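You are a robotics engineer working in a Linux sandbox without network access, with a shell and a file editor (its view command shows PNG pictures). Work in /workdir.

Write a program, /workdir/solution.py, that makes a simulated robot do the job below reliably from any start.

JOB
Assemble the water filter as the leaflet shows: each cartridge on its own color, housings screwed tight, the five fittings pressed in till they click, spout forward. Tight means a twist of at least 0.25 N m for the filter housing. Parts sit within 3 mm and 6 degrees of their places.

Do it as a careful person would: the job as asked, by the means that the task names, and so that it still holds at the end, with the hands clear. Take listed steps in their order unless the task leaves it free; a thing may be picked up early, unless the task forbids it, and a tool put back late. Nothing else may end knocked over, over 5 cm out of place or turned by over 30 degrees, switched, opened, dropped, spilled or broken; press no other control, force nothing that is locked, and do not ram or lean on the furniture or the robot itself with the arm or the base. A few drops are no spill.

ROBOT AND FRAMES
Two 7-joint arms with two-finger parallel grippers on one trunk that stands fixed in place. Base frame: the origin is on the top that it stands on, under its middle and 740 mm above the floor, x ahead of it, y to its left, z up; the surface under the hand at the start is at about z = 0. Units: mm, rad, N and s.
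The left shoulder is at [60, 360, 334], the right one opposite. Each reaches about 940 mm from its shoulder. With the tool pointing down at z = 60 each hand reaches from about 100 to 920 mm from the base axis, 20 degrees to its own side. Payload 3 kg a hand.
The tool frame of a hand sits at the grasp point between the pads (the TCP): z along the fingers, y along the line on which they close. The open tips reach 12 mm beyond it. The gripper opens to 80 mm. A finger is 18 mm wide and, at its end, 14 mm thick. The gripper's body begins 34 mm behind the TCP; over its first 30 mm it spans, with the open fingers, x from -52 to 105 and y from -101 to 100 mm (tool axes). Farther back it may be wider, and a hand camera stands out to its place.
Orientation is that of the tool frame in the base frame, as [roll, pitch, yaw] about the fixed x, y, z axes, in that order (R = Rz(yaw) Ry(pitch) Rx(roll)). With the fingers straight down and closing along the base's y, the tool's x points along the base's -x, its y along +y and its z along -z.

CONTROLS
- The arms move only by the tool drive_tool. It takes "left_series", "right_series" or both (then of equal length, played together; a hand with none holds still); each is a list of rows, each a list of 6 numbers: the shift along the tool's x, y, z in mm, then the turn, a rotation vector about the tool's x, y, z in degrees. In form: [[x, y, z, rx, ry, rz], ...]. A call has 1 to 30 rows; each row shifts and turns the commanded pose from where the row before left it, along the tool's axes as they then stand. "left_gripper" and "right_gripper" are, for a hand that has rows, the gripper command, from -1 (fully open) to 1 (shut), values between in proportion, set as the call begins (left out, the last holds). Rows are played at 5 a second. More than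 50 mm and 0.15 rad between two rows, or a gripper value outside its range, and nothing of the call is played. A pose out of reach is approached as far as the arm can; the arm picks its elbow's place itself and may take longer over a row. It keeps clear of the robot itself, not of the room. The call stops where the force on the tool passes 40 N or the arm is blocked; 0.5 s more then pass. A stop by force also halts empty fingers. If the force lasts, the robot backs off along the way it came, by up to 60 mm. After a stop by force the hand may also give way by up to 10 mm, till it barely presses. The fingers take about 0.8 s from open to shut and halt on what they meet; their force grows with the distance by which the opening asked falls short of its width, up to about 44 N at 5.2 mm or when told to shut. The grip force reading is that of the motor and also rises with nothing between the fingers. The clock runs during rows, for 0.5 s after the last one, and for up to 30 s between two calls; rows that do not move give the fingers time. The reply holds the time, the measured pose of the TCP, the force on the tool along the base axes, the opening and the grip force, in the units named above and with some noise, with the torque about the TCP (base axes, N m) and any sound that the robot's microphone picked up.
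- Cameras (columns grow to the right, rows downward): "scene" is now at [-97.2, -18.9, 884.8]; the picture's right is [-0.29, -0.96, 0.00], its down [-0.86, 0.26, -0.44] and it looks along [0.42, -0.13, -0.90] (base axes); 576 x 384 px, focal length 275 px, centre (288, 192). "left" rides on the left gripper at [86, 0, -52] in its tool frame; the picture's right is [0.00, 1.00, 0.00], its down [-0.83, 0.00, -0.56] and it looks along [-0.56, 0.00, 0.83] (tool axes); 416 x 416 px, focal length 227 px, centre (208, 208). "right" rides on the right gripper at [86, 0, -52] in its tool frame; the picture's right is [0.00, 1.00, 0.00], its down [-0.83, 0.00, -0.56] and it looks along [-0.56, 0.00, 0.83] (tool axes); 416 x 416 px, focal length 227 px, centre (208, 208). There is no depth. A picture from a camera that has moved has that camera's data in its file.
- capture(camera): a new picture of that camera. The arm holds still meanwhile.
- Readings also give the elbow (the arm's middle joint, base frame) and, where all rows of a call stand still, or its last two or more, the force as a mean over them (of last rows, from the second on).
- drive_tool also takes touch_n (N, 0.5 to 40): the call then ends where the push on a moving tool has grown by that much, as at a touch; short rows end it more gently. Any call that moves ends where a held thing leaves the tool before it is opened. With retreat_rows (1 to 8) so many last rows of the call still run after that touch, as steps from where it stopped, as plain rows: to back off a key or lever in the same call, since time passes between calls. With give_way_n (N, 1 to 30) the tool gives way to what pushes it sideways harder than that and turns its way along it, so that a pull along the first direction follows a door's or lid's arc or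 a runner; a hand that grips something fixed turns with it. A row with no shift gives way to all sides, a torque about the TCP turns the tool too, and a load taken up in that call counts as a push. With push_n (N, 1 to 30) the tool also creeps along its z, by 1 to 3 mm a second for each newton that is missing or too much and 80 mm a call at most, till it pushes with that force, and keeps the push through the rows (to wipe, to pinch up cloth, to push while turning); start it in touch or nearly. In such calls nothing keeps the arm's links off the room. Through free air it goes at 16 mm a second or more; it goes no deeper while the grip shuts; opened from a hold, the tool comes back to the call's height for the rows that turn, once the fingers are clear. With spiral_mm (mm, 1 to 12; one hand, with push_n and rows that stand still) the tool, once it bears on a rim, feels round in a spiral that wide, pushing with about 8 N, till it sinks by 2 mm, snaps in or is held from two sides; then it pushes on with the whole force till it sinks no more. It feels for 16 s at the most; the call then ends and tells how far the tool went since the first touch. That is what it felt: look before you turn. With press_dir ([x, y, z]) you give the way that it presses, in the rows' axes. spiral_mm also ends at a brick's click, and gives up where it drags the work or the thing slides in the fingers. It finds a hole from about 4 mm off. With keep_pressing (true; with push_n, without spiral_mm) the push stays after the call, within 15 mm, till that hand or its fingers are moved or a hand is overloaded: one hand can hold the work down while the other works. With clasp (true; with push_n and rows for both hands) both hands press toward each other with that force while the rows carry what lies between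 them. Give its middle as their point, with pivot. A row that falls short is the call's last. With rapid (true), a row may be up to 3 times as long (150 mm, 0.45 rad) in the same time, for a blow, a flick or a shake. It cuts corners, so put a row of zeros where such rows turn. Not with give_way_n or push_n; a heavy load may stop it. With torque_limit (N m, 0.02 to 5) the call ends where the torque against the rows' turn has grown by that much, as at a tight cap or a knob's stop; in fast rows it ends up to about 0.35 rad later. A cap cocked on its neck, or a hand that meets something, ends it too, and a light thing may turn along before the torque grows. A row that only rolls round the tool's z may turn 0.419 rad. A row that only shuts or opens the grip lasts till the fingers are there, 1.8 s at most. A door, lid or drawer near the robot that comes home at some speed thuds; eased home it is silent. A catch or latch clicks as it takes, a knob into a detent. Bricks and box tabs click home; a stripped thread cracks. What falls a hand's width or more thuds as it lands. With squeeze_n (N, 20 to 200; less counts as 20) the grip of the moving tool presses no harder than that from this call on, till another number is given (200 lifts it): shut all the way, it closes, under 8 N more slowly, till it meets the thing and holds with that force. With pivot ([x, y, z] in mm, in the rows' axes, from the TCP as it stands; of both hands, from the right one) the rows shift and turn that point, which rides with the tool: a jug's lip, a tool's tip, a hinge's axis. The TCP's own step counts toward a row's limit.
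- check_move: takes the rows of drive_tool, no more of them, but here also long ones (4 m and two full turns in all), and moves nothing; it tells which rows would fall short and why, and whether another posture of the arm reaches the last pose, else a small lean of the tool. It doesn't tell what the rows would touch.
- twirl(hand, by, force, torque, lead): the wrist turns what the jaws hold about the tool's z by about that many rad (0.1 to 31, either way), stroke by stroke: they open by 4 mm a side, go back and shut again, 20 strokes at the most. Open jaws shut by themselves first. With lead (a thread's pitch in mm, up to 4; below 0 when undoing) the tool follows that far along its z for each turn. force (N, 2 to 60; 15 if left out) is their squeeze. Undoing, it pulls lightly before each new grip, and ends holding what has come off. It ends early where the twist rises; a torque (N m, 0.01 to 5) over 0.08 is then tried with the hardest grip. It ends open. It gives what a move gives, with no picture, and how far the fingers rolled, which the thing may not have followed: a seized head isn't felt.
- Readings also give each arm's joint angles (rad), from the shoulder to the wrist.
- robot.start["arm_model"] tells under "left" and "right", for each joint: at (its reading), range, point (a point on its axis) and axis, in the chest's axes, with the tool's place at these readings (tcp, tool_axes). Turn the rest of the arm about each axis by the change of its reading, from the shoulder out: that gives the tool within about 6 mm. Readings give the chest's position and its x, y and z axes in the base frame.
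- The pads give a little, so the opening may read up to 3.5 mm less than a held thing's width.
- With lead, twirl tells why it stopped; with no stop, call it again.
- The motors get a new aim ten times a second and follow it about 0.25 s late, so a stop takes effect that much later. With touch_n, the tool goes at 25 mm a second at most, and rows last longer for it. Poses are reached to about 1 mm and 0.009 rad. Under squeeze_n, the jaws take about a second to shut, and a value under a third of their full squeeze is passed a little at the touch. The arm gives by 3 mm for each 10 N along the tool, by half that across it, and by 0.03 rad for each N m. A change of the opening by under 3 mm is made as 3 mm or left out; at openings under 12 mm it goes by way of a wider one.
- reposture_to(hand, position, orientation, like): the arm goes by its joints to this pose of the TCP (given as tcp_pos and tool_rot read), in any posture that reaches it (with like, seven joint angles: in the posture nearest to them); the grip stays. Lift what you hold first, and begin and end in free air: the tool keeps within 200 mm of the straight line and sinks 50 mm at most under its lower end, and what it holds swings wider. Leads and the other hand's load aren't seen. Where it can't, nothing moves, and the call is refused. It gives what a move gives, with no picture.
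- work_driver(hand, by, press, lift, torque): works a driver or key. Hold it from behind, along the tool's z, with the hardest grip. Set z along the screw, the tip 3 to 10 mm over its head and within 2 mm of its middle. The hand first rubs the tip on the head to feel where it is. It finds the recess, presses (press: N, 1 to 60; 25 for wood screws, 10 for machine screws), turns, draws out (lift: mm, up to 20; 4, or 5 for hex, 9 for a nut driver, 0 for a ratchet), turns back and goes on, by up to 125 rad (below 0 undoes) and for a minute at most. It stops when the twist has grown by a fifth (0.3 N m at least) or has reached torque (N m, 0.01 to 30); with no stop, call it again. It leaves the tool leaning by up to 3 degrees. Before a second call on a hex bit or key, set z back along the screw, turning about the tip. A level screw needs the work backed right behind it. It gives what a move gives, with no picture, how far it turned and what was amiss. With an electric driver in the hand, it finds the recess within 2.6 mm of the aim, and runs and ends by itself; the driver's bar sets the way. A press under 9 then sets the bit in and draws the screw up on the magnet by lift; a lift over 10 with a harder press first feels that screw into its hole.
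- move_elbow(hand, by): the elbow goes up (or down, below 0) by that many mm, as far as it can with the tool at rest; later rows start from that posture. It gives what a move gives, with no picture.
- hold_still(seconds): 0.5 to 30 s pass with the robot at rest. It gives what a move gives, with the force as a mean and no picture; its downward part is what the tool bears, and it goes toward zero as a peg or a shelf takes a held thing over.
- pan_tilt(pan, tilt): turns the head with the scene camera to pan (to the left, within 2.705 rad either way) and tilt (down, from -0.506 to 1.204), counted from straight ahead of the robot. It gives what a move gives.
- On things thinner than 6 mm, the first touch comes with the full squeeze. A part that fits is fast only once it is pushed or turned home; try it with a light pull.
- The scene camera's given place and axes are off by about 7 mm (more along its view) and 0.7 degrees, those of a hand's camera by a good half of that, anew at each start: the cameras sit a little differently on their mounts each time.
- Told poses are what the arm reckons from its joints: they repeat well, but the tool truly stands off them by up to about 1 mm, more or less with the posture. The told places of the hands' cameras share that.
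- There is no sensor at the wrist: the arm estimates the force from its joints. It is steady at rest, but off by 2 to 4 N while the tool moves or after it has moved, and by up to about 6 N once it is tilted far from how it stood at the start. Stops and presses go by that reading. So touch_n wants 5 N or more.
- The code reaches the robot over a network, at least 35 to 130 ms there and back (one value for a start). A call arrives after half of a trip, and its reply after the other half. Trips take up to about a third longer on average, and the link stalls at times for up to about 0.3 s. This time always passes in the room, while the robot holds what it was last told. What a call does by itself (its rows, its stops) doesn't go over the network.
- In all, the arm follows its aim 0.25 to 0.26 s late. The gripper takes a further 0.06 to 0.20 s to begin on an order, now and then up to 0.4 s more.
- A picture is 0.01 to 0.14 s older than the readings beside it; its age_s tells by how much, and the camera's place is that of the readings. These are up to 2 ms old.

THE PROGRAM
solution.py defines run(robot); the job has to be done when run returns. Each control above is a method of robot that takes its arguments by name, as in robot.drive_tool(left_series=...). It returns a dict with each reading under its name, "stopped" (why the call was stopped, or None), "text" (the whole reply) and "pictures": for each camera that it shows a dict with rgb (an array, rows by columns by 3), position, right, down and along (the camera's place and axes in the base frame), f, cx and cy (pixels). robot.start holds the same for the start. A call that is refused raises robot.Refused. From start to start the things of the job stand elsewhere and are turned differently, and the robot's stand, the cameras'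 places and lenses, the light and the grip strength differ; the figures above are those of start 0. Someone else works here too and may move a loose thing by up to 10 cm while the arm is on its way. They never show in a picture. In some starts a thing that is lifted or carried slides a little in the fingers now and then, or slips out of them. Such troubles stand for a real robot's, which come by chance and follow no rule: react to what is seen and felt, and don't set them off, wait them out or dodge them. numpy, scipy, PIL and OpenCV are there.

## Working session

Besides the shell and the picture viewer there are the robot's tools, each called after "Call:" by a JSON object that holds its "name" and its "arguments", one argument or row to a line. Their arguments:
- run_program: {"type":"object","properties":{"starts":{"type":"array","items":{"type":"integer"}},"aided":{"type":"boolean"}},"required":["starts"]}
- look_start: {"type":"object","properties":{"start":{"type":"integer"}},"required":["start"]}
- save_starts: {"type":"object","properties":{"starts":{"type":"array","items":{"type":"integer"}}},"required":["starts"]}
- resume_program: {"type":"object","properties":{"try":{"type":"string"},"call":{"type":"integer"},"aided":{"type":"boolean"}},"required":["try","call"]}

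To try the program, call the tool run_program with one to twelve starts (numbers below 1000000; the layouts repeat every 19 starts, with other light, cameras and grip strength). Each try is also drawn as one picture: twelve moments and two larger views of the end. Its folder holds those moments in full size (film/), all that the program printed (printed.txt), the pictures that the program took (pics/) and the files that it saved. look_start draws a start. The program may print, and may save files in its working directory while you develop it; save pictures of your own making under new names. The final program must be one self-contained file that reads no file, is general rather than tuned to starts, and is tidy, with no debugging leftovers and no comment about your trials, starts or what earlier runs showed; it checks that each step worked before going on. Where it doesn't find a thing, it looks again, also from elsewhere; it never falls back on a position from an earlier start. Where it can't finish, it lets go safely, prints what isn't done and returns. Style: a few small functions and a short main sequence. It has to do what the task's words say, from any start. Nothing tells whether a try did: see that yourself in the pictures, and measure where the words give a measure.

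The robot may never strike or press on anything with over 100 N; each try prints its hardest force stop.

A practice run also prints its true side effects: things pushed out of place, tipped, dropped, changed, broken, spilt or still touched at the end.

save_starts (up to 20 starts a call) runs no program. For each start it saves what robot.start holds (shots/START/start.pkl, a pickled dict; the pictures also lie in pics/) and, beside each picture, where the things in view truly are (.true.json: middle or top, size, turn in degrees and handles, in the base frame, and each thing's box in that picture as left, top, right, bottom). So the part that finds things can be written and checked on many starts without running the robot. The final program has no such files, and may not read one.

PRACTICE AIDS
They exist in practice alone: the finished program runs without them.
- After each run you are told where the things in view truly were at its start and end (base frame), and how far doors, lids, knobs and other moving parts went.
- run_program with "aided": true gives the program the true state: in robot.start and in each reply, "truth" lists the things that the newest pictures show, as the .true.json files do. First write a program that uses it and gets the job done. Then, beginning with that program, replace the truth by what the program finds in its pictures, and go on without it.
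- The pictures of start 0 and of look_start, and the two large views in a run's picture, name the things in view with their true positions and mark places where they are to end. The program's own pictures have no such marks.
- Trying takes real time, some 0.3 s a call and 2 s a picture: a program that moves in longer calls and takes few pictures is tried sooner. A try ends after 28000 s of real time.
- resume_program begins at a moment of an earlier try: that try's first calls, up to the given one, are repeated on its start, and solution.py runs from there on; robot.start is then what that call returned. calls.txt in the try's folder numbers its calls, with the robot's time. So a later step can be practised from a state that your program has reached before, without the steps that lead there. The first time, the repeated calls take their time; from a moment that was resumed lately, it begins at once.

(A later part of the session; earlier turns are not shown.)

```bash
cd /workdir; grep -v survey runs/024_start35/out.txt | cut -c1-220 | head -30
```

```text
 #10 see filter spout 0.46 at [ 468. -599.   13.] lean 94 hd 112 err [1.  0.4 0.1] tilt 93 yaw 6 
#10 t2014 MOVE filter spout: right tilt 75 w9/10 cost 9.7,0.5,2.2 rise 44,68 -> filter base [ 260. -259.   41.] lean 0
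 #14 refit filter spout 0.45>0.44 by [-0.1  0.5  0. ] 0.0deg; at [ 468. -598.   13.] lean 94 hd 112 err [0.9 0.9 0.1] tilt 93 yaw 6
 #26 refit filter base 0.29>0.30 by [1.2 0.4 0. ] 0.2deg; at [ 306. -151.   32.] lean 0 hd 0 err [ 1.6 -0.1 -0.5] tilt 0 yaw 0
  #29 t2048 drive r [ 263.7 -269.2  109. ] F [ 0.  0. -0.] op 8.2 stopped in row 8: touch
  #29 lowered 11.6 [-0.7  0.5]
  #30 t2057 drive8 r [ 262.5 -268.2   98.2] F [ 0. -7. -5.] op 8.2 the right went: [-1.2, 0.9, -2.2] heard: snap stopped in row 8: sank/held
 #44 refit filter base 0.42>0.46 by [-1.   0.1  0. ] 0.0deg; at [ 303. -151.   32.] lean 0 hd -0 err [-0.6 -0.4 -0.5] tilt 0 yaw 0
 #44 see filter spout 0.59 at [ 238. -263.  101.] lean 1 hd 13 err [ 1.1  1.6 -0.8] tilt 0 yaw 16 
  #44 SETBACK it has snapped in askew
filter spout: it has snapped in askew
 #74 refit filter base 0.44>0.48 by [-1.1 -0.   0. ] 0.1deg; at [ 303. -151.   32.] lean 0 hd -0 err [-1.  -0.3 -0.5] tilt 0 yaw 0
 #74 see filter spout 0.65 at [ 237. -266.  102.] lean 0 hd 16 err [-0.4 -0.7 -0.4] tilt 0 yaw 16 
  #74 SETBACK it has snapped in askew
filter spout: it has snapped in askew
 #104 refit filter base 0.46>0.50 by [-1.2 -0.1  0. ] 0.1deg; at [ 303. -151.   32.] lean 0 hd 0 err [-1.1 -0.2 -0.5] tilt 0 yaw 0
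 #104 see filter spout 0.66 at [ 237. -266.  101.] lean 0 hd 16 err [-0.4 -0.7 -0.5] tilt 0 yaw 16 
  #104 SETBACK it has snapped in askew
filter spout: it has snapped in askew
 #134 refit filter base 0.44>0.50 by [-1.2 -0.5  0. ] 0.1deg; at [ 303. -151.   32.] lean 0 hd -0 err [-1.2 -0.4 -0.5] tilt 0 yaw 0
 #134 see filter spout 0.66 at [ 236. -265.  102.] lean 1 hd 14 err [-0.6  0.2 -0. ] tilt 0 yaw 16 
  #134 SETBACK it has snapped in askew
filter spout: it has snapped in askew
 #164 refit filter base 0.44>0.53 by [-1.3 -0.6  0. ] 0.1deg; at [ 303. -151.   32.] lean 0 hd 0 err [-1.  -0.5 -0.5] tilt 0 yaw 0
 #164 see filter spout 0.64 at [ 237. -266.  102.] lean 0 hd 16 err [-0.4 -1.  -0.4] tilt 0 yaw 16 
  #164 SETBACK it has snapped in askew
filter spout: it has snapped in askew
 #195 refit filter base 0.46>0.52 by [-1.   0.1  0. ] 0.1deg; at [ 303. -151.   32.] lean 0 hd -0 err [-1.1 -0.3 -0.5] tilt 0 yaw 0
 #195 see filter spout 0.66 at [ 237. -265.  102.] lean 0 hd 14 err [-0.5 -0.  -0.3] tilt 0 yaw 16 
  #195 SETBACK it has snapped in askew
```

```bash
cd /workdir && wc -l src/* && cat src/f_plan.py
```

```text
  226 src/a_geom.py
   62 src/b_models.py
  130 src/c_kin.py
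  348 src/d_vision.py
  220 src/e_robot.py
   60 src/exp_lib.py
  253 src/f_plan.py
  178 src/g_look.py
  173 src/h_handle.py
   96 src/i_main.py
 1746 total
# ---------------------------------------------------------------- planning how a part gets to its seat

# upright: fit for putting the part onto a peg or into a hole; doubt: by how much the opening may differ from the width;
# back: how far the open hand has to draw back before it can go up past the part
Grip = namedtuple("Grip", "frame width play cost upright doubt back", defaults=[5, 0])
Hold = namedtuple("Hold", "cost arm grip tool rise q")       # q: the posture at rise mm above the tool's pose
Stop = namedtuple("Stop", "pose cost fixture")               # fixture: the thing that takes the part, if it is not set down
TIP_ROOM, LAST_RESORT = 2.0, 2.0


def tip_reach(tilt):
    """How far the finger tips reach below the TCP when the hand leans about its closing line."""
    return 12 * abs(np.cos(tilt)) + 9 * abs(np.sin(tilt))


def side_grips(width, height, tilts, cost=0.0, upright=True, lying=np.inf, top=np.inf, frame=np.eye(4), play=10):
    """Grips across a part at a height, with the hand leaning from the part's axis by the tilts, to either side.

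    lying is the height of the axis when the part lies, top the part's length: with them the grips are
    moved so that the tips clear the table when the part lies or stands on its head.
    """
    grips = []
    for tilt in sorted({sign * t * DEG for t in tilts for sign in (1, -1)}):
        aside = max(tip_reach(np.pi / 2 - tilt) + TIP_ROOM - lying, 0) * (abs(tilt) > 35 * DEG)
        z = min(height, top - tip_reach(tilt) - TIP_ROOM) if abs(tilt) > 115 * DEG else height
        grips.append(Grip(frame @ shift(np.sign(tilt) * aside, 0, z) @ turn("y", tilt) @ DOWN, width, play,
                          cost + 0.5 * min(abs(tilt), 1.5), upright and abs(tilt) < 80 * DEG))
    return grips


def end_grips(model, lying):
    """Grips from end to end of a lying fitting."""
    return [Grip(shift(max(tip_reach(tilt) + TIP_ROOM + 1 - lying, 0), 0, model.middle[2]) @ turn("z", tilt) @ turn("x", flip)
                 @ turn("y", -np.pi / 2), model.high[2], 10, LAST_RESORT, False)
            for flip in (np.pi / 2, -np.pi / 2) for tilt in np.radians((-40, -20, 0, 20, 40))]


def pinches(part, floor):
    """Grips from any side on a small part as it lies, good enough to get it out of a tight spot."""
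    body = apply(part.pose, np.vstack([move_balls(p.frame, ball_grid([0], [0], p.half[2] * spread(5), 0))[:, :3] for p in part.model.hull]))
    grips = []
    for yaw in circle(24):
        across = shift(*np.median(body, 0)[:2]) @ turn("z", yaw)
        points = apply(inv(across) @ part.pose, part.model.points)
        low, high = points[:, 1].min(), points[:, 1].max()
        for tilt, raised in itertools.product(np.radians((-30, 0, 30)), (0, 4, 9)):
            tool = across @ shift(0, (low + high) / 2, floor + tip_reach(tilt) + TIP_ROOM + raised) @ turn("y", tilt) @ DOWN
            grips.append(Grip(inv(part.pose) @ tool, high - low, 6, 2 * LAST_RESORT + raised / 2 + (high - low) / 10, False, 80))
    return grips


def fitting_grips(model, lying, head, neck):
    """The grips of a round fitting; head and neck are each a width and a height."""
    return (side_grips(*head, ANY_TILT, lying=lying, top=model.high[2])
            + side_grips(*neck, (60, 75, 90, 110, 130), LAST_RESORT, False, lying) + end_grips(model, lying))


def ring_grips():
    """Grips on a ring's wall, and by its faces for when it stands on edge."""
    wall = [grip for tilt in (0, 15, 35) for side in (1, -1)
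            for grip in side_grips(5, tip_reach(tilt * DEG) + 1, [tilt], min(tilt / 8, 1.9), frame=shift(y=26.9 * side), play=7)]
    return wall + [Grip(shift(0, 31 * side, 2.5) @ turn("x", side * np.pi / 2), 5, 8, LAST_RESORT, False) for side in (1, -1)]


def with_narrow(grips):
    """The grips, and each again with the fingers opened less, for tight spots."""
    return grips + [grip._replace(play=5, cost=grip.cost + LAST_RESORT) for grip in grips]


class Kind:
    """How a kind of part is handled.

    stops are the leans at which it may be set down, each with its risk; above is how high over its seat
    the hand takes it before it is screwed on or let go, and rim how much higher it may get caught.
    round_grips are those that fit at any turn about the axis of a part that is not round as a whole.
    """

    def __init__(self, model, grips, stops, above=0.0, rim=STEM, reversible=False, round_grips=()):
        self.model, self.above, self.rim, self.reversible, self.balls = model, above, rim, reversible, body_balls(model)
        self.stops = [(turn("x", angle * DEG), risk) for angle, risk in stops.items()]
        self.grips, self.round_grips = with_narrow(grips), with_narrow(list(round_grips))
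        self.symmetries = turn("z", circle(24 if model.round else 1))
        if reversible:
            self.symmetries = np.vstack([self.symmetries, shift(z=model.high[2]) @ turn("x", np.pi) @ self.symmetries])


ANY_TILT = (0, 10, 20, 32, 45, 60, 75, 90, 110, 135, 149)
RING_PRESS = Grip(shift(z=18) @ DOWN, 50, 2, 0, True)
RING_KIND = Kind(RING, ring_grips(), {0: 0, 60: 3}, 17.5, 0)
HOUSING_KIND = Kind(HOUSING, side_grips(35, 103, [0]) + side_grips(35, 105, (25, 45, 55), 1.0, False) + side_grips(35, 101, (75, 90), 1.0, False)
                    + side_grips(56, 79, (45, 55), 0, False) + side_grips(56, 70, (70, 90), 0, False, 11)
                    + side_grips(56, 25, (110,), 0, False, 11) + side_grips(56, 9, [130], 0, False), {0: 0, 90: 1}, 6, 3.3)
CARTRIDGE_KINDS = {paint: Kind(model, side_grips(37.3, 63, (0, 15, 30)) + side_grips(37.3, 63, (45, 60, 75, 90), upright=False),
                               {0: 0, 90: 1}, 0, PEG_TOP - BASE_TOP, True) for paint, model in CARTRIDGES.items()}
GAUGE_KIND = Kind(GAUGE, fitting_grips(GAUGE, 19, (37.7, 30), (37.7, 20)), {55: 0, 90: 1, 103: 2})
KNOB_KIND = Kind(KNOB, fitting_grips(KNOB, 14.6, (29.2, 26), (29.2, 15)), {90: 0, 104: 1})
STOPPER_KIND = Kind(STOPPER, fitting_grips(STOPPER, 9, (21.7, 28), (18, 14)), {82: 0, 104: 1})
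ELBOW_KIND = Kind(ELBOW, [grip for a in (np.pi / 2, -np.pi / 2)
                          for grip in side_grips(34.2, 30.5, ANY_TILT, lying=9, top=39.8, frame=shift(8.1) @ turn("z", a))]
                  + [grip for a in (0, np.pi) for grip in side_grips(18, 30.5, (45, 60, 90), LAST_RESORT, lying=9, frame=turn("z", a))],
                  {90: 0, 270: 0, 104: 1, 256: 1}, round_grips=side_grips(18, 11, (65, 90, 115), LAST_RESORT, False, 9) + end_grips(ELBOW, 9))
SPOUT_KIND = Kind(SPOUT, side_grips(8.6, 94, (0, 15, 30), frame=turn("z", np.pi)) + side_grips(8.6, 94, (0, 15, 30), 1.3)
                  + side_grips(8.6, 80, (45, 60, 75), 0.6), {90: 3, 270: 3},
                  round_grips=[grip._replace(back=18) for grip in side_grips(19.4, 32, (55, 65, 90), 8, lying=8.5)
                               + side_grips(8.6, 60, (60, 75, 90), 9, lying=6)])


class Part(Thing):
    def __init__(self, name, kind, place):
        super().__init__(name, kind.model)
        self.kind, self.place = kind, place     # place: its seat in the frame of the filter base
        self.fast = False                       # felt to be home
        self.done = False                       # also seen to be home
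        self.tried = []                         # the tool poses at which it was handled so far

    def grips(self):
        """Its kind's grips, the round ones turned so that the fingers close level as it lies now."""
        levels = turn("z", np.arctan2(self.pose[2, 1], self.pose[2, 0]) + circle(2))
        return self.kind.grips + [grip._replace(frame=level @ grip.frame) for grip in self.kind.round_grips for level in levels]

    def tries(self, tool):
        return sum(norm(difference(tool, earlier) / (15, 15, 15, 0.3, 0.3, 0.3)) < 1 for earlier in self.tried)


def way_down(arm, part, grip, pose, tool, q):
    """From how high the hand comes down to a tool pose, its posture up there, and the links' least room on the way."""
    hand, rises = hand_balls(grip.width + grip.play), np.arange(20, 175, 12)
    balls = move_balls(shift(z=rises) @ tool, np.vstack([hand, move_balls(inv(grip.frame), part.kind.balls)]))
    gaps = arm.cell.distance(balls, [part])
    gaps[:, :len(hand)] = np.minimum(gaps[:, :len(hand)], part.model.distance(pose, balls[:, :len(hand)]))
    count = ((gaps.min(1) > 15) & (rises > 40)).argmax() + 1
    if count == 1 or gaps[:count, :len(hand)].min() < 0.3:
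        return 0, q, 0
    way = arm.kin.follow(q, shift(z=rises[:count]) @ tool)
    return (rises[count - 1], way[-1], arm.room(way, hand[:1], skip=[part])[0].min()) if len(way) == count else (0, q, 0)


def find_hold(arm, part, grip, pose):
    """The best way for an arm to come straight down to a grip on the part at this pose, or None."""
    cell, hand = arm.cell, hand_balls(grip.width + grip.play)
    tools = pose @ part.kind.symmetries @ grip.frame
    tools = tools[(lean(tools) > 95 * DEG) & (move_balls(tools, hand) @ (0, 0, 1, -1) > 0.5).all(-1)]
    if not len(tools) or norm(pose[:3, 3] - arm.kin.shoulder[:3, 3]) > 950:
        return None
    balls = move_balls(shift(z=np.array([0, 6, 20, 45])[:, None]) @ tools, hand)
    room, pose = cell.distance(balls, [part]).min(-1), pose @ shift(*grip.back * grip.frame[:3, 2])
    free = (room.min(0) > 0.3) & (part.model.distance(pose, balls).min((0, 2)) > 0.3)
    options = []
    for tool, gap in zip(tools[free], room[1:, free].min(0)):
        if part.tries(tool) < 2:
            q = arm.kin.postures(tool, 0.09)
            low_camera = ramp((tool @ CAMERA_MOUNT)[2, 3] - tool[2, 3], 40, -20)
            cost = strain(q) + 3 * ramp(gap, 8, 0) + 3 * part.tries(tool) + 1.5 * low_camera
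            options += [(cost[i], tool, q[i]) for i in np.argsort(cost)[:24:3]]
    options = sorted(options, key=lambda option: option[0])[:60]
    if not options:
        return None
    room = arm.room(np.array([q for _, _, q in options]), hand[:1], skip=[part])[0]
    options = [(cost + 2 * ramp(gap, 35, 10), tool, q) for (cost, tool, q), gap in zip(options, room) if gap > 10]
    for cost, tool, q in sorted(options, key=lambda option: option[0])[:6]:
        rise, q, gap = way_down(arm, part, grip, pose, tool, q)
        if gap > 10:
            return Hold(cost + strain(q) / 2 + 6 * ramp(gap, 28, 12), arm, grip, tool, rise, q)
    return None


def free_spots(cell, part, count=14):
    """Level spots with room for the part and for a hand, as (x, y, z) with a cost each."""
    spots = np.mgrid[110:FAR_END:10, -590:600:10].reshape(2, -1).T + (0, cell.base.pose[1, 3])
    floor = floor_under(spots, cell.things).reshape(61, -1)
    steps = cv2.morphologyEx(floor, cv2.MORPH_GRADIENT, np.ones((3, 3))) > 1
    low, tall = ((cell.distance(np.c_[spots, np.full((len(spots), 2), (z, 0))], [part]) < gap).reshape(floor.shape) for z, gap in ((16, 4.5), (80, 9)))
    low[-1] = low[:, 0] = low[:, -1] = True
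    level, room, hand_room = (10 * cv2.distanceTransform(np.uint8(~mask), cv2.DIST_L2, 5).ravel() for mask in (steps, low, tall))
    cost = 2 * ramp(room - part.model.radius, 70, 15) + 3 * ramp(hand_room, 190, 80) + norm(spots - cell.base.pose[:2, 3]) / 400
    cost += sum(2 * ramp(norm(spots - arm.kin.shoulder[:2, 3]), 330, 200) for arm in cell.arms)
    cost[(level < 0.8 * part.model.radius + 8) | (room < part.model.radius + 15)] = np.inf
    found = []
    while len(found) < count and np.isfinite(cost.min()):
        best = cost.argmin()
        found.append((np.r_[spots[best], floor.flat[best]], cost[best]))
        cost[norm(spots - spots[best]) < 70] = np.inf
    return found


def stopovers(cell, part, turns):
    """Where the part can be left to be gripped anew: on free spots in these turns, and a fitting also in the peg board."""
    stops = [Stop(pose, cost + risk, None) for spot, cost in free_spots(cell, part) for rest, risk in turns for pose in
             part.model.set_down(turn("z", circle(1 if part.model.round and rest[2, 2] > 0.99 else 8)) @ rest, spot)]
    for hole in cell.peg_holes() if part.model in FITTINGS else []:
        if cell.distance(move_balls(hole, ball_grid([0], [0], [25], 5)), [part, cell.peg_board]) > 15:
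            stops += [Stop(hole @ turn("z", a), 1.5, cell.peg_board) for a in circle(1 if part.model.round else 12)]
    return stops


def first_move(cell, part, stops, grips, exits=None):
    """The first move on the cheapest way from stops[0] to stops[1]: the holds at its two ends, and the stop that it leads to.

    The graph's nodes are the stops and the ways of holding the part; each hold is an edge between the two.
    With exits, the way may end at any of the further stops, at those costs.
    """
    poses, n, holds = np.array([stop.pose for stop in stops]), len(stops), {}
    holders = [(arm, grip) for arm in cell.arms for grip in grips]
    risks, fixtures = np.array([stop.cost for stop in stops]), np.array([stop.fixture is not None for stop in stops])
    floors = floor_under(poses[:, :2, 3], cell.things) * ~fixtures

    def true_cost(a, b):
        i, j = min(a, b), max(a, b)
        if j < n:
            return exits[j - 2]
        if (i, j) not in holds:
            holds[i, j] = find_hold(holders[j - n][0], part, holders[j - n][1], poses[i])
        return 2 + holds[i, j].cost + (holds[i, j].grip.cost + risks[i]) / 2 if holds[i, j] else 0

    cost = np.zeros((n + len(holders),) * 2)
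    for j, (arm, grip) in enumerate(holders, n):
        if grip.cost < LAST_RESORT or true_cost(0, j):
            up = np.einsum("pi,sij->psj", poses[:, 2], part.kind.symmetries @ grip.frame)
            hand = hand_balls(grip.width + grip.play)
            lowest = (up[..., :3] @ hand[:, :3].T + up[..., 3:] - hand[:, 3]).min(-1)
            away = norm(poses[:, :2, 3] - arm.kin.shoulder[:2, 3])
            possible = ((lowest > floors[:, None]) & (up[..., 2] < -0.1)).any(1) & (away < 850) & (grip.upright | ~fixtures)
            cost[:n, j] = possible * (3 + (grip.cost + risks) / 2 + ramp(np.abs(away - 520), 120, 300))
            cost[0, j], cost[1, j] = true_cost(0, j), exits is None and cost[1, j] and true_cost(1, j)
    if exits is not None:
        cost[1, 2:n] = exits
    path = cheapest_path(cost, true_cost, 800)
    if not path:
        raise Setback("no way of gripping it was found")
    return holds[0, path[1]], holds[path[2], path[1]], stops[path[2]]


def plan(cell, part):
    """The next move that takes the part toward its seat."""
    ends = [Stop(part.pose, 0, None), Stop(shift(z=part.kind.above) @ cell.seat(part), 0, cell.base)]
    return first_move(cell, part, ends + stopovers(cell, part, part.kind.stops), part.grips())


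def plan_aside(cell, part, space):
    """A move that takes the part out of a space (given as balls) to a free place."""
    stops = stopovers(cell, part, part.kind.stops if part.model in (SPOUT, RING) else [(shift(*-part.pose[:3, 3]) @ part.pose, 0)])
    gaps = np.array([part.model.distance(stop.pose, space).min() for stop in stops])
    floor = apply(part.pose, part.model.points)[:, 2].min()
    grips = part.grips() + (pinches(part, floor) if part.model.radius < 29 else [])
    return first_move(cell, part, [Stop(part.pose, 0, None)] * 2 + stops, grips, (gaps > 12) * (0.1 + 4 * ramp(gaps, 40, 12)))


def space_of(hold):
    """Balls round the arm and the hand as they come down to a hold."""
    links, hand = hold.arm.kin.balls(hold.q, hand_balls(hold.grip.width + hold.grip.play))
    return np.vstack([np.vstack([links, hand]) - (0, 0, drop, 0) for drop in np.linspace(0, hold.rise, 4)])
```

```bash
cd /workdir && cat src/h_handle.py src/i_main.py
```

```text
# ---------------------------------------------------------------- handling the parts

TWIST = 0.38        # N m, well over what counts as tight


def raised(pose, height):
    return shift(z=height) @ pose


def sighted(cell, thing, view, tool):
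    """A tool pose that was planned at a thing, moved to where this hand's camera sees the thing.

    The more level the camera looks, the less is made of what it tells along its line of sight.
    """
    (_, score), pose = refit(cell, thing, [view], (30, 30, 0, 0, 0, 0.03 * (thing.model.radius > 100)), (5, 3, 1.5, 1))
    if score < 0.9 * FOUND or norm(pose[:3, 3] - thing.pose[:3, 3]) > 8:
        raise Setback(f"the {thing.name} is not where it was")
    moved = pose @ inv(thing.pose) @ tool
    x, y, z = (tool - view.camera)[:3, 3]
    doubt = 0.36 * np.outer((x, y, 0), (x, y, 0)) / (0.36 * (x * x + y * y) + z * z)
    return shift(*doubt @ (tool - moved)[:3, 3]) @ moved


def hover(hold):
    """Bring the hand to above a hold, and take a picture from there."""
    hold.arm.travel(hold.q)
    return hold.arm.capture()


def lower(arm, goal, gentle=8.0):
    """Go straight down to a pose, the last stretch slowly, and stop at a touch. Returns the height still to go."""
    arm.ceiling = max(arm.ceiling, arm.pose[2, 3])
    over = raised(goal, max(arm.pose[2, 3] - goal[2, 3] - 5, gentle))
    if arm.slide(over, touch_n=15) and arm.slide(raised(goal, gentle), touch_n=12):
        arm.slide(goal, 1.5, touch_n=7)
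    return arm.pose[2, 3] - goal[2, 3]


def lift(arm):
    """Go straight up to where the hand came down from."""
    if arm.ceiling > arm.pose[2, 3] + 2 and not arm.slide(raised(arm.pose, arm.ceiling - arm.pose[2, 3]), 15):
        raise Setback("the hand could not be lifted")


def push(arm, force, **options):
    arm.rows(np.zeros((8, 6)), push_n=force, press_dir=(-arm.pose[2, :3]).tolist(), **options)


@contextlib.contextmanager
def holding(cell, part, hold):
    """Come down on a part and grip it; afterwards, whatever happens, let go of it and draw the hand up."""
    arm, grip = hold.arm, hold.grip
    opening, deeper = min(grip.width + grip.play, 80), 4 * (part.model is RING)
    part.tried.append(hold.tool)
    try:
        arm.grip(opening)
        tool = sighted(cell, part, hover(hold), hold.tool)
        if lower(arm, raised(tool, -deeper) @ shift(z=-grip.back), 8 + deeper) > 3 + deeper:
            raise Setback("the hand met something on its way down")
        if grip.back:
            arm.slide(tool, 1.5, touch_n=7)
        if not 1.5 < arm.grip(0) < opening - 2 or abs(arm.read("opening") - grip.width) > grip.doubt:
            raise Setback("the fingers did not close on it")
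        arm.carry(part, shift(*difference(arm.pose, tool)[:3] * (1, 0, 1)) @ inv(grip.frame))
        yield
    except Setback:
        if arm.held:
            lower(arm, raised(arm.pose, -arm.pose[2, 3]))
        raise
    finally:
        arm.let_go(opening)
        if grip.back:
            arm.slide(arm.pose @ shift(z=-grip.back), touch_n=12)
        lift(arm)


def guide_in(arm, part, tool, force):
    """Lower a part onto its peg or into its hole; if it meets the rim, feel round for the way in."""
    rim, clicks = part.kind.rim, arm.cell.clicks
    if lower(arm, raised(tool, -3), rim + 9) - 3 > rim / 2 or part.model is HOUSING:
        push(arm, force, spiral_mm=5)
    if arm.pose[2, 3] - tool[2, 3] > max(rim / 2 + 2, 7) and arm.cell.clicks == clicks:
        raise Setback("it did not go in")


def screw_tight(cell, arm):
    """Screw the held housing down. Returns whether it got tight."""
    for _ in range(3):
        reply = cell.call("twirl", hand=arm.side, by=14, force=30, torque=TWIST, lead=2)
        if "rose to the torque" in reply["text"]:
            return True
    return False


def fasten(cell, arm, part, clicks):
    """Screw or press home a part that is held in its seat. clicks: how many had been heard before it got there."""
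    if part.model is HOUSING:
        part.fast = screw_tight(cell, arm)
    elif part.model in FITTINGS:
        for force in (22, 30):
            if cell.clicks == clicks:
                push(arm, force)
        part.fast = cell.clicks > clicks
    else:
        push(arm, 28)
        part.fast = True


def put(cell, part, hold, stop):
    """Take the held part to a stop, and set it down or fit it there."""
    arm = hold.arm
    lift(arm)
    view, clicks = hover(hold), cell.clicks
    tool = hold.tool @ inv(hold.grip.frame) @ inv(arm.in_hand)
    if stop.fixture:
        tool = sighted(cell, stop.fixture, view, tool)
    if not stop.fixture or part.model is RING:  # a ring is let go just over its neck
        if lower(arm, tool if stop.fixture else raised(tool, -7), 14) > 35:
            raise Setback("something is in the way where it is to go")
    elif stop.fixture is cell.base and (part.model.round or hold.grip.cost < LAST_RESORT):
        guide_in(arm, part, tool, 10 if part.model is HOUSING else 20)
        fasten(cell, arm, part, clicks)
    else:                                       # into the peg board, or loosely until its heading has been seen
        guide_in(arm, part, tool, 8)
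        part.fast = stop.fixture is cell.base and cell.clicks > clicks
    if stop.fixture is cell.base:
        arm.carry(part, inv(arm.pose) @ cell.seat(part))


def move(cell, part, start, end, stop):
    """Take a part from where it is to a stop; if that goes wrong, put it back."""
    in_hole = any(norm(hole[:3, 3] - part.pose[:3, 3]) < 6 for hole in cell.peg_holes())
    origin, part.fast = Stop(part.pose, 0, cell.peg_board if in_hole else None), False
    with holding(cell, part, start):
        try:
            put(cell, part, end, stop)
        except Setback:
            if start.arm.held:
                part.tried.append(end.tool)
                put(cell, part, start, origin)
                start.arm.held = None
            raise


def best_hold(cell, part, grips, pose):
    holds = [find_hold(arm, part, grip, pose) for arm in cell.arms for grip in grips]
    if not any(holds):
        raise Setback("no way of reaching it in its seat was found")
    return min(filter(None, holds), key=lambda hold: hold.cost + hold.grip.cost)


def refasten(cell, part):
    """Grip a part that stands loose in its seat, turn it to its heading, and screw or press it home."""
    hold = best_hold(cell, part, [grip for grip in part.kind.grips if grip.upright], part.pose)
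    seat, arm, clicks = cell.seat(part), hold.arm, cell.clicks
    twist = seat @ turn("z", -heading_error(cell, part)) @ inv(seat)
    with holding(cell, part, hold):
        if not part.model.round:
            arm.slide(twist @ arm.pose, torque_limit=0.5)
        fasten(cell, arm, part, clicks)


def press_ring(cell, part):
    """Push a ring that hangs on its neck down with the tips of the open fingers."""
    hold = best_hold(cell, part, [RING_PRESS], cell.seat(part))
    arm = hold.arm
    part.tried.append(hold.tool)
    arm.grip(RING_PRESS.width + RING_PRESS.play)
    tool = sighted(cell, cell.base, hover(hold), hold.tool)
    lower(arm, tool, 20)
    lift(arm)


# ---------------------------------------------------------------- the job

def leaflet_steps():
    """The parts, step by step as the leaflet has them."""
    def fitting(name, kind, port, turned=0):
        return Part(name, kind, shift(*PORTS[port], PORT_TOP - STEM) @ turn("z", turned * DEG))

    cartridges = {"white": "sediment cartridge", "black": "carbon cartridge", "green": "mineral cartridge"}
    return [[Part("seal ring", RING_KIND, shift(*at, BASE_TOP)) for at in NECKS.values()],
            [Part(name, CARTRIDGE_KINDS[paint], shift(*NECKS[paint], BASE_TOP)) for paint, name in cartridges.items()],
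            [Part("filter housing", HOUSING_KIND, shift(*at, 44.5)) for at in NECKS.values()],
            [fitting("inlet elbow", ELBOW_KIND, "blue", 90), fitting("pressure gauge", GAUGE_KIND, "brass"),
             fitting("flush stopper", STOPPER_KIND, "red"), fitting("tap knob", KNOB_KIND, "black")],
            [fitting("filter spout", SPOUT_KIND, "white")]]


def next_move(cell, part):
    """The part to move next for this one's sake, and the move: its own plan if there is one, else a move that makes room."""
    with contextlib.suppress(Setback):
        return part, plan(cell, part)
    for other in sorted(neighbours(part.model, part.pose, cell.things, 130), key=lambda thing: -thing.model.radius):
        if isinstance(other, Part) and other is not part and not other.fast:
            with contextlib.suppress(Setback):
                with cell.supposing({other: None}):
                    start, end, _ = plan(cell, part)
                locate(cell, other)
                return other, plan_aside(cell, other, np.vstack([space_of(start), space_of(end)]))
    return part, plan_aside(cell, part, np.r_[part.middle(), 40][None])


def fit_part(cell, part):
    """Look at a part and do the next thing that it needs, until it is fast and is seen in its seat."""
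    for _ in range(7):
        locate(cell, part)
        if part.fast and not in_seat(cell, part):       # the base may have been moved along with it
            look_over(cell)
            locate(cell, part)
        if not in_seat(cell, part):
            mover, plan_of_move = next_move(cell, part)
            move(cell, mover, *plan_of_move)
        elif part.model is RING and part.middle()[2] > BASE_TOP + 5.5:
            press_ring(cell, part)
        elif part.model is not RING and not part.fast:
            refasten(cell, part)
        elif abs(heading_error(cell, part)) > 6 * DEG:
            raise Setback("it has snapped in askew")
        else:
            part.done, part.fast, part.pose = True, True, cell.seat(part)
            return


def free_hemmed_in(cell, earlier, step):
    """Move those of a step's parts off the filter base that could not be gripped once the earlier ones stand on it."""
    space = np.vstack([move_balls(cell.seat(part), part.kind.balls) for part in earlier]) + (0, 0, 0, 70)
    for part in step:
        if part.pose is not None and part.model.distance(part.pose, space).min() < 0:
            with cell.supposing({other: cell.seat(other) for other in earlier}):
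                free = any(find_hold(arm, part, grip, part.pose) for grip in part.grips() for arm in cell.arms)
            if not free:
                with contextlib.suppress(Setback):
                    locate(cell, part)
                    move(cell, part, *plan_aside(cell, part, space))


def do_step(cell, step):
    """Fit the parts of one step, in several rounds; after a setback, the table is looked over anew."""
    for part in step * 6:
        try:
            if not part.done:
                fit_part(cell, part)
        except Setback as setback:
            print(f"{part.name}: {setback}")
            with contextlib.suppress(Setback):
                look_over(cell)
    if not all(part.done for part in step):
        raise Setback("a step of the leaflet could not be finished")


def run(robot):
    cell, steps = Cell(robot), leaflet_steps()
    parts = sum(steps, [])
    try:
        take_stock(cell, parts)
        for number, step in enumerate(steps, 1):
            if step[0].model is not RING and number < len(steps):
                free_hemmed_in(cell, sum(steps[:number], []), steps[number])
            do_step(cell, step)
    except Setback as setback:
        print(f"Stopped: {setback}")
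    for arm in cell.arms:
        with contextlib.suppress(Setback):
            arm.travel(PARKED)
    left = [part.name for part in parts if not part.done]
    print("Not done: " + ", ".join(left) if left else "The water filter is assembled.")
```

```bash
cd /workdir && cat src/e_robot.py src/g_look.py
```

```text
# ---------------------------------------------------------------- moving the arms

class Thing:
    def __init__(self, name, model, pose=None):
        self.name, self.model, self.pose = name, model, pose

    def middle(self):
        return apply(self.pose, self.model.middle[None])[0]


class Cell:
    """The robot with its latest readings, and everything that is known to stand around it."""

    def __init__(self, robot):
        self.robot, self.reply, self.clicks = robot, robot.start, 0
        self.arms = [Arm(self, side) for side in ("left", "right")]
        self.all = [Thing("pole", POLE, shift())] + [Thing("pedestal", PEDESTAL, shift(60, y)) for y in (360, -360)]
        self.base, self.peg_board = Thing("filter base", BASE), Thing("peg board", PEG_BOARD)
        self.unseen = [Thing("unseen things", UNSEEN, shift())]     # kept clear of until all things are found

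    @property
    def things(self):
        """The things whose places are known."""
        return [thing for thing in self.all if thing.pose is not None]

    @contextlib.contextmanager
    def supposing(self, poses):
        """Take things to be at other poses for a while."""
        real = {thing: thing.pose for thing in poses}
        try:
            for thing, pose in poses.items():
                thing.pose = pose
            yield
        finally:
            for thing, pose in real.items():
                thing.pose = pose

    def seat(self, part):
        return self.base.pose @ part.place

    def at_seat(self, thing):
        return isinstance(thing, Part) and thing.pose is not None and norm(thing.pose[:2, 3] - self.seat(thing)[:2, 3]) < 20

    def place(self, thing, pose):
        """Take a thing to stand at this pose; the filter base takes along the parts that are at their seats."""
        for part in list(filter(self.at_seat, self.all)) if thing is self.base else []:
            part.pose = pose @ inv(thing.pose) @ part.pose
        thing.pose = pose

    def peg_holes(self):
        return [self.peg_board.pose @ shift(*at, BAR_TOP - STEM) for at in PEG_HOLES]

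    def call(self, control, **arguments):
        try:
            self.reply = getattr(self.robot, control)(**arguments)
        except self.robot.Refused as refusal:
            raise Refusal(f"{control} was refused: {refusal}")
        self.clicks += any(sound in self.reply["text"] for sound in ("snap", "click"))
        for arm in (arm for arm in self.arms if arm.held):
            arm.held.pose = arm.pose @ arm.in_hand
            if arm.read("opening") < 1 or "left the tool" in self.reply["text"]:
                arm.drop()
                raise Setback("it slipped out of the fingers")
        return self.reply

    def distance(self, balls, skip=()):
        """How far each ball is from the table and the things on it."""
        skip = list(skip) + [arm.held for arm in self.arms]
        gaps = [t.model.distance(t.pose, balls) for t in self.things + self.unseen if t not in skip]
        return np.min(gaps + [balls[..., 2] - balls[..., 3]], 0)


def ball_gap(a, b):
    return (norm(a[..., :, None, :3] - b[..., None, :, :3]) - a[..., :, None, 3] - b[..., None, :, 3]).min((-1, -2))


def straight(a, b, step=20.0, angle=0.1):
    """Poses along the straight line from a to b, a itself left out."""
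    d = difference(a, b)
    n = int(max(norm(d[:3]) / step, norm(d[3:]) / angle)) + 1
    return [a @ small_motion(d * i / n) for i in range(1, n + 1)]


class Arm:
    def __init__(self, cell, side):
        self.cell, self.side, self.kin = cell, side, Kinematics(side)
        self.camera_error, self.casts = np.zeros(6), []
        self.held, self.in_hand = None, None    # the part in the hand, and its pose in the tool's frame
        self.ceiling = 0.0                      # the height from which the hand last came down

    def read(self, name):
        return np.array(self.cell.reply[f"{self.side}_{name}"], float)

    @property
    def q(self):
        return self.read("joint angles")

    @property
    def pose(self):
        T = shift(*self.read("tcp_pos"))
        T[:3, :3] = Rotation.from_euler("xyz", self.read("tool_rot")).as_matrix()
        return T

    @property
    def other(self):
        return next(arm for arm in self.cell.arms if arm is not self)

    def outline(self):
        hand = hand_balls(self.read("opening"))
        return np.vstack([hand, move_balls(self.in_hand, self.held.kind.balls)]) if self.held else hand

    def room(self, q, hand, other_q=PARKED, skip=()):
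        """The free room round the links and round the hand, for each posture."""
        links, hand = self.kin.balls(q, hand)
        fixed = np.vstack(self.other.kin.balls(other_q, PALM_BALLS[::4]))
        ends = np.concatenate([links[..., 14:, :], hand[..., ::3, :]], -2)
        robot = np.minimum(np.minimum(ball_gap(links, fixed), ball_gap(ends, fixed) - 20), ball_gap(ends, links[..., :7, :]) - 15)
        return np.minimum(self.cell.distance(links[..., 3:, :], skip).min(-1), robot), self.cell.distance(hand, skip).min(-1)

    def way_is_free(self, a, b, hand):
        """Whether the joints can go straight from a to b. The room asked for grows away from the two ends."""
        way = np.linspace(a, b, int(effort(a, b) / 0.04) + 3)
        tcp = self.kin.tool(way)[:, :3, 3]
        room = np.minimum(*self.room(way, hand, self.other.q))
        needed = np.minimum(*(room[end] + np.maximum(norm(tcp - tcp[end]) - 30, 0) / 12 for end in (0, -1)))
        return (room > np.minimum(needed, 26) - 4).all()

    def way_out(self, q, hand):
        """Postures that lead from q up into the open, in growing steps."""
        way = [q]
        for step in (0.02, 0.03, 0.05, 0.07, 0.1, 0.15, 0.2):
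            near = np.clip(way[-1] + RNG.normal(0, step, (80, 7)), JOINT_LOW + 0.11, JOINT_HIGH - 0.11)
            room = np.minimum(*self.room(near, hand, self.other.q))
            way.append(near[(room + self.kin.tool(near)[:, 2, 3] / 10 - 3 * strain(near)).argmax()])
        return way[1:]

    def route(self, goal):
        """Postures to pass through on a free way to the goal, short and low if possible."""
        hand = self.outline()
        if self.way_is_free(self.q, goal, hand):
            return [goal]
        for scatter in (0.2, 0.3, 0.3, 0.6):
            ends = np.array([self.q, goal, PARKED] + self.way_out(self.q, hand) + self.way_out(goal, hand))
            blends = ends[RNG.integers(len(ends), size=(400, 2))].mean(1) + RNG.normal(0, scatter, (400, 7))
            blends = blends[(np.minimum(*self.room(blends, hand, self.other.q)) > 28) & (joint_room(blends) > 0.15)]
            nodes = np.vstack([ends, blends[np.argsort(self.kin.tool(blends)[:, 2, 3] + RNG.uniform(0, 600, len(blends)))[:50]]])
            toll = 0.3 + 2 * ramp(self.kin.tool(nodes)[:, 2, 3], 300, 900)
            cost = effort(nodes[:, None], nodes) + toll[:, None] + toll
            path = cheapest_path(cost, lambda a, b: cost[a, b] * self.way_is_free(nodes[a], nodes[b], hand), 400)
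            if path:
                return nodes[path[1:]]
        raise Setback("there is no free way for the arm")

    def reposture(self, q):
        """Take a posture close by, by the joints or else by the tool's rows. Returns False if the arm was stopped."""
        poses = self.kin.tool(np.linspace(self.q, q, 4))
        try:
            return not self.cell.call("reposture_to", hand=self.side, position=poses[-1, :3, 3].tolist(), like=q.tolist(),
                                      orientation=Rotation.from_matrix(poses[-1, :3, :3]).as_euler("xyz").tolist())["stopped"]
        except Refusal:
            return all(self.slide(pose, touch_n=15) for pose in poses[1:])

    def swing(self, goal):
        """Move the joints straight to a posture, in short legs: on a long one the robot may choose a way of its own.

        Returns False if the arm has strayed from that line.
        """
        way = np.linspace(self.q, goal, int(effort(self.q, goal) / (0.45 if self.held else 0.9)) + 2)
        for before, q in zip(way, way[1:]):
            if not self.reposture(q):
                self.reposture(before)
                raise Setback("the arm was stopped on its way")
            links = self.kin.balls(np.array([self.q, q]), PALM_BALLS)[0]
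            if norm(links[0] - links[1])[2:].max() > 90:
                return False
        return True

    def travel(self, goal):
        """Go to a posture through free air, with the other arm parked."""
        self.ceiling = 0.0
        if goal is not PARKED and effort(self.other.q, PARKED) > 0.4:
            self.other.travel(PARKED)
        for _ in range(3):
            if all(self.swing(q) for q in self.route(goal)):
                return
        raise Setback("the arm does not take the planned posture")

    def rows(self, rows, opening=None, **options):
        if opening is not None:
            options[f"{self.side}_gripper"] = float(1 - opening / 40)
        return self.cell.call("drive_tool", **{f"{self.side}_series": np.asarray(rows, float).tolist()}, **options)

    def slide(self, goal, step=25.0, **options):
        """Move the tool along a straight line. Returns False if it was stopped on the way or fell short."""
        poses = [self.pose] + straight(self.pose, goal, step)
        rows = [difference(a, b) / (1, 1, 1, DEG, DEG, DEG) for a, b in zip(poses, poses[1:])]
        stopped = any(self.rows(rows[i:i + 30], **options)["stopped"] for i in range(0, len(rows), 30))
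        return not stopped and norm(self.pose[:3, 3] - goal[:3, 3]) < 18

    def grip(self, opening, **options):
        self.rows(np.zeros((2, 6)), opening, **options)
        return self.read("opening")

    def carry(self, part, in_hand):
        self.held, self.in_hand, part.pose = part, in_hand, self.pose @ in_hand

    def drop(self):
        """Take the held part to lie under where it was last."""
        part, self.held = self.held, None
        spot = part.middle()[:2]
        part.pose = part.model.set_down(np.eye(4), np.r_[spot, floor_under(spot[None], self.cell.things)])

    def let_go(self, opening):
        self.held = None
        self.grip(opening)

    def capture(self):
        return View(self.cell.robot.capture(camera=self.side)["pictures"][self.side], self)


# ---------------------------------------------------------------- finding things

FOUND = 0.2         # the least match at which a thing counts as seen


def camera_pose(point, yaw, slant, distance, roll=0.0):
    """The tool pose from which the hand's camera looks at a point, at a slant from the vertical."""
    camera = shift(*point) @ turn("z", yaw) @ turn("y", np.pi - slant) @ turn("z", np.pi / 2 + roll) @ shift(z=-distance)
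    return camera @ inv(CAMERA_MOUNT)


def free_postures(choices):
    """The arms and postures for some (cost, arm, tool pose) that are free and in reach, the better ones first."""
    choices = sorted(choices, key=lambda choice: choice[0])
    for first in range(0, len(choices), 200):
        options = []
        for cost, arm, tool in choices[first:first + 200]:
            q = arm.kin.postures(tool, 0.15)
            costs = cost + strain(q) + effort(q, arm.q) / 2 + (effort(arm.other.q, PARKED) > 0.4)
            options += [(costs[i], arm, q[i]) for i in np.argsort(costs)[:12:4]]
        for _, arm, q in sorted(options, key=lambda option: option[0]):
            if min(arm.room(q, arm.outline())) > 22:
                yield arm, q


def take_picture(choices):
    for arm, q in itertools.islice(free_postures(choices), 0, 16, 4):
        with contextlib.suppress(Setback):
            arm.travel(q)
            return arm.capture()
    raise Setback("there is no free place to look from")


def look(cell, thing, distance, slants, arms=None):
    """Pictures of a thing from different sides, one for each slant (in degrees)."""
    point, views = thing.middle(), []
    for wanted in slants:
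        choices = []
        for yaw, off, further in itertools.product(circle(12), (0, -15, -30), (0, 60, 140, 260)):
            tools = np.array([camera_pose(point, yaw, (wanted + off) * DEG, distance + further, roll) for roll in circle(4)])
            ray = (tools[0] @ CAMERA_MOUNT)[:3, 3] - point
            sight = cell.distance(np.c_[point + np.linspace(0.07, 1, 24)[:, None] * ray, np.zeros(24)], [thing]).min()
            alike = sum(ramp(-ray @ view.camera[:3, 2] / norm(ray), 0.5, 1) for view in views)
            cost = 5 * ramp(sight, 10, -2) + 6 * alike - off / 12 + further / 60 + np.array([0, 1.5, 2, 1.5])
            free = cell.distance(move_balls(tools, PALM_BALLS[::3])).min(-1) > 22
            choices += [(cost[i], arm, tools[i]) for i in np.flatnonzero(free) for arm in arms or cell.arms]
        views.append(take_picture(choices))
    return views


def survey(cell, scatter=40):
    """Pictures of the whole table from high up, from other places each time."""
    views = []
    for arm in sorted(cell.arms, key=lambda arm: -effort(arm.q, PARKED)):
        for y in np.sign(arm.kin.shoulder[1, 3]) * np.array([80, 300, 520]):
            point = (415, y, 0) + RNG.uniform(-scatter, scatter, 3) * (1, 1, 0)
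            choices = [(abs(yaw) + up / 50, arm, camera_pose(point, yaw, 13 * DEG, 480 + up)) for yaw in (0, -0.5, 0.5) for up in (0, 50)]
            views.append(take_picture(choices))
    return views


def best_place(cell, thing, views, extent=None):
    """How well and where the pictures show a thing: near its last place or, with extent, anywhere that far round it."""
    model = thing.model
    others = [other for other in cell.things if other is not thing and not (thing is cell.base and cell.at_seat(other))]
    centre = thing.middle() if thing.pose is not None else np.array([390, 0 if cell.base.pose is None else cell.base.pose[1, 3]])
    best = (0, None)
    if isinstance(thing, Part):
        places = [cell.seat(thing)] + (cell.peg_holes() if model in FITTINGS else [])
        places = [place for place in places if (extent or norm(place[:2, 3] - centre[:2]) < model.radius)
                  and overlap(model, place, [other for other in others if isinstance(other, Part)]) < 3]
        if places:
            score, pose = search_at(model, views, others, places)
            best = (score + 0.2 * (score > FOUND / 2) * (thing.fast or (model is SPOUT and score > FOUND)), pose)
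    if extent:
        return search(model, views, others, centre, extent, best)
    return search_near(model, views, others, centre, higher(best, polish(model, thing.pose, views, others, 4)))


def refit(cell, thing, views, play, reaches):
    """Fit a thing to new pictures, from its known pose on. Returns how well it matches before and after, and the pose."""
    others = [other for other in neighbours(thing.model, thing.pose, cell.things) if other is not thing]
    pose = fit(thing.model, thing.pose, views, reaches, play, others=others)
    return [match(thing.model, p[None], views, others=others, partly=True)[0, 0] for p in (thing.pose, pose)], pose


def follow_base(cell, views):
    """The filter base is light: take note if the pictures show that it has shifted."""
    (before, after), pose = refit(cell, cell.base, views, FLAT, (10, 5, 2.5, 2))
    if after > max(before + 0.05, FOUND) and norm(apply(pose, BASE.points) - apply(cell.base.pose, BASE.points)).max() > 3:
        cell.place(cell.base, pose)


def locate(cell, part):
    """Find a part anew and closely: where it was, else round about, else anywhere on the table."""
    radius = part.model.radius
    for extent in (None, (170, 170), (400, 1200)):
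        if extent and (part.pose is not None or extent[0] > 200):
            views = look(cell, part, 330 + radius, (20, 20)) if extent[0] < 200 else survey(cell)
            score, pose = best_place(cell, part, views, extent)
            if score < FOUND:
                continue
            part.pose = pose
        if part.pose is not None:
            views = look(cell, part, 125 + 1.2 * radius, (50, 50, 25)[:3 if part.model in FITTINGS else 2])
            if cell.at_seat(part):
                follow_base(cell, views)
            score, pose = best_place(cell, part, views)
            if score > FOUND:
                part.pose = squared(part.model, pose)
                return
    raise Setback("it was not found")


def squared(model, pose):
    """The same pose of a round model, turned about its axis so that its y is level."""
    return pose @ turn("z", np.arctan2(pose[2, 1], pose[2, 0])) if model.round and np.sin(lean(pose)) > 0.05 else pose


def heading_error(cell, part):
    return 0.0 if part.model.round else heading(inv(cell.seat(part)) @ part.pose)


def in_seat(cell, part):
    """Whether a part is in its seat, though perhaps not yet home. A ring may hang askew on its neck."""
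    T = inv(cell.seat(part)) @ part.pose
    x, y, z = apply(T, part.model.middle[None])[0] - apply(turn("z", heading(T)), part.model.middle[None])[0]
    askew = min(lean(T), np.pi - lean(T)) if part.kind.reversible else lean(T)
    if part.model is RING:
        return askew < 20 * DEG and np.hypot(x, y) < 6 and z < 11
    return askew < 8 * DEG and np.hypot(x, y) < 6 and z < 4 + part.kind.rim / 2 + 6 * (part.model is HOUSING)


def find_parts(cell, views):
    """Find all the parts that are not at their seats, the big ones first."""
    loose = [thing for thing in cell.all if isinstance(thing, Part) and not cell.at_seat(thing)]
    for part in loose:
        part.pose = None
    for part in sorted(loose, key=lambda part: -part.model.radius * (part.model is not SPOUT)):
        score, pose = best_place(cell, part, views, (330, 640))
        part.pose = pose if score > FOUND else None


def look_over(cell):
    """Look at the whole table again: at the base with what is on it, at the peg board and at the loose parts."""
    views = survey(cell)
    for thing in (cell.base, cell.peg_board):
        score, pose = best_place(cell, thing, views, (130, 130))
        if score > FOUND / 2:
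            cell.place(thing, pose)
    find_parts(cell, views)


def find_furniture(cell, thing, views):
    """Find the base, a board or the leaflet, with new pictures if need be."""
    for _ in range(3):
        score, pose = best_place(cell, thing, views, (330, 640))
        if score > FOUND:
            thing.pose = pose
            return
        views[:] = survey(cell)
    raise Setback(f"the {thing.name} was not found")


def take_stock(cell, parts):
    """Find everything on the table, and calibrate the hands' cameras on the filter base."""
    cell.all += [cell.base, Thing("leaflet", LEAFLET), Thing("rib board", RIB_BOARD), cell.peg_board]
    views = survey(cell, 0)
    find_furniture(cell, cell.base, views)
    close = [view for arm in cell.arms for view in look(cell, cell.base, 260, (40, 40, 40), [arm])]
    cell.base.pose = fit(BASE, cell.base.pose, views + close, (10, 6, 3, 2, 1, 1), FLAT, arms=cell.arms)
    for view in views:
        view.mask_hand()
    for thing in cell.all[-3:]:
        find_furniture(cell, thing, views)
    cell.all += parts
    find_parts(cell, views)
    cell.unseen = []
```

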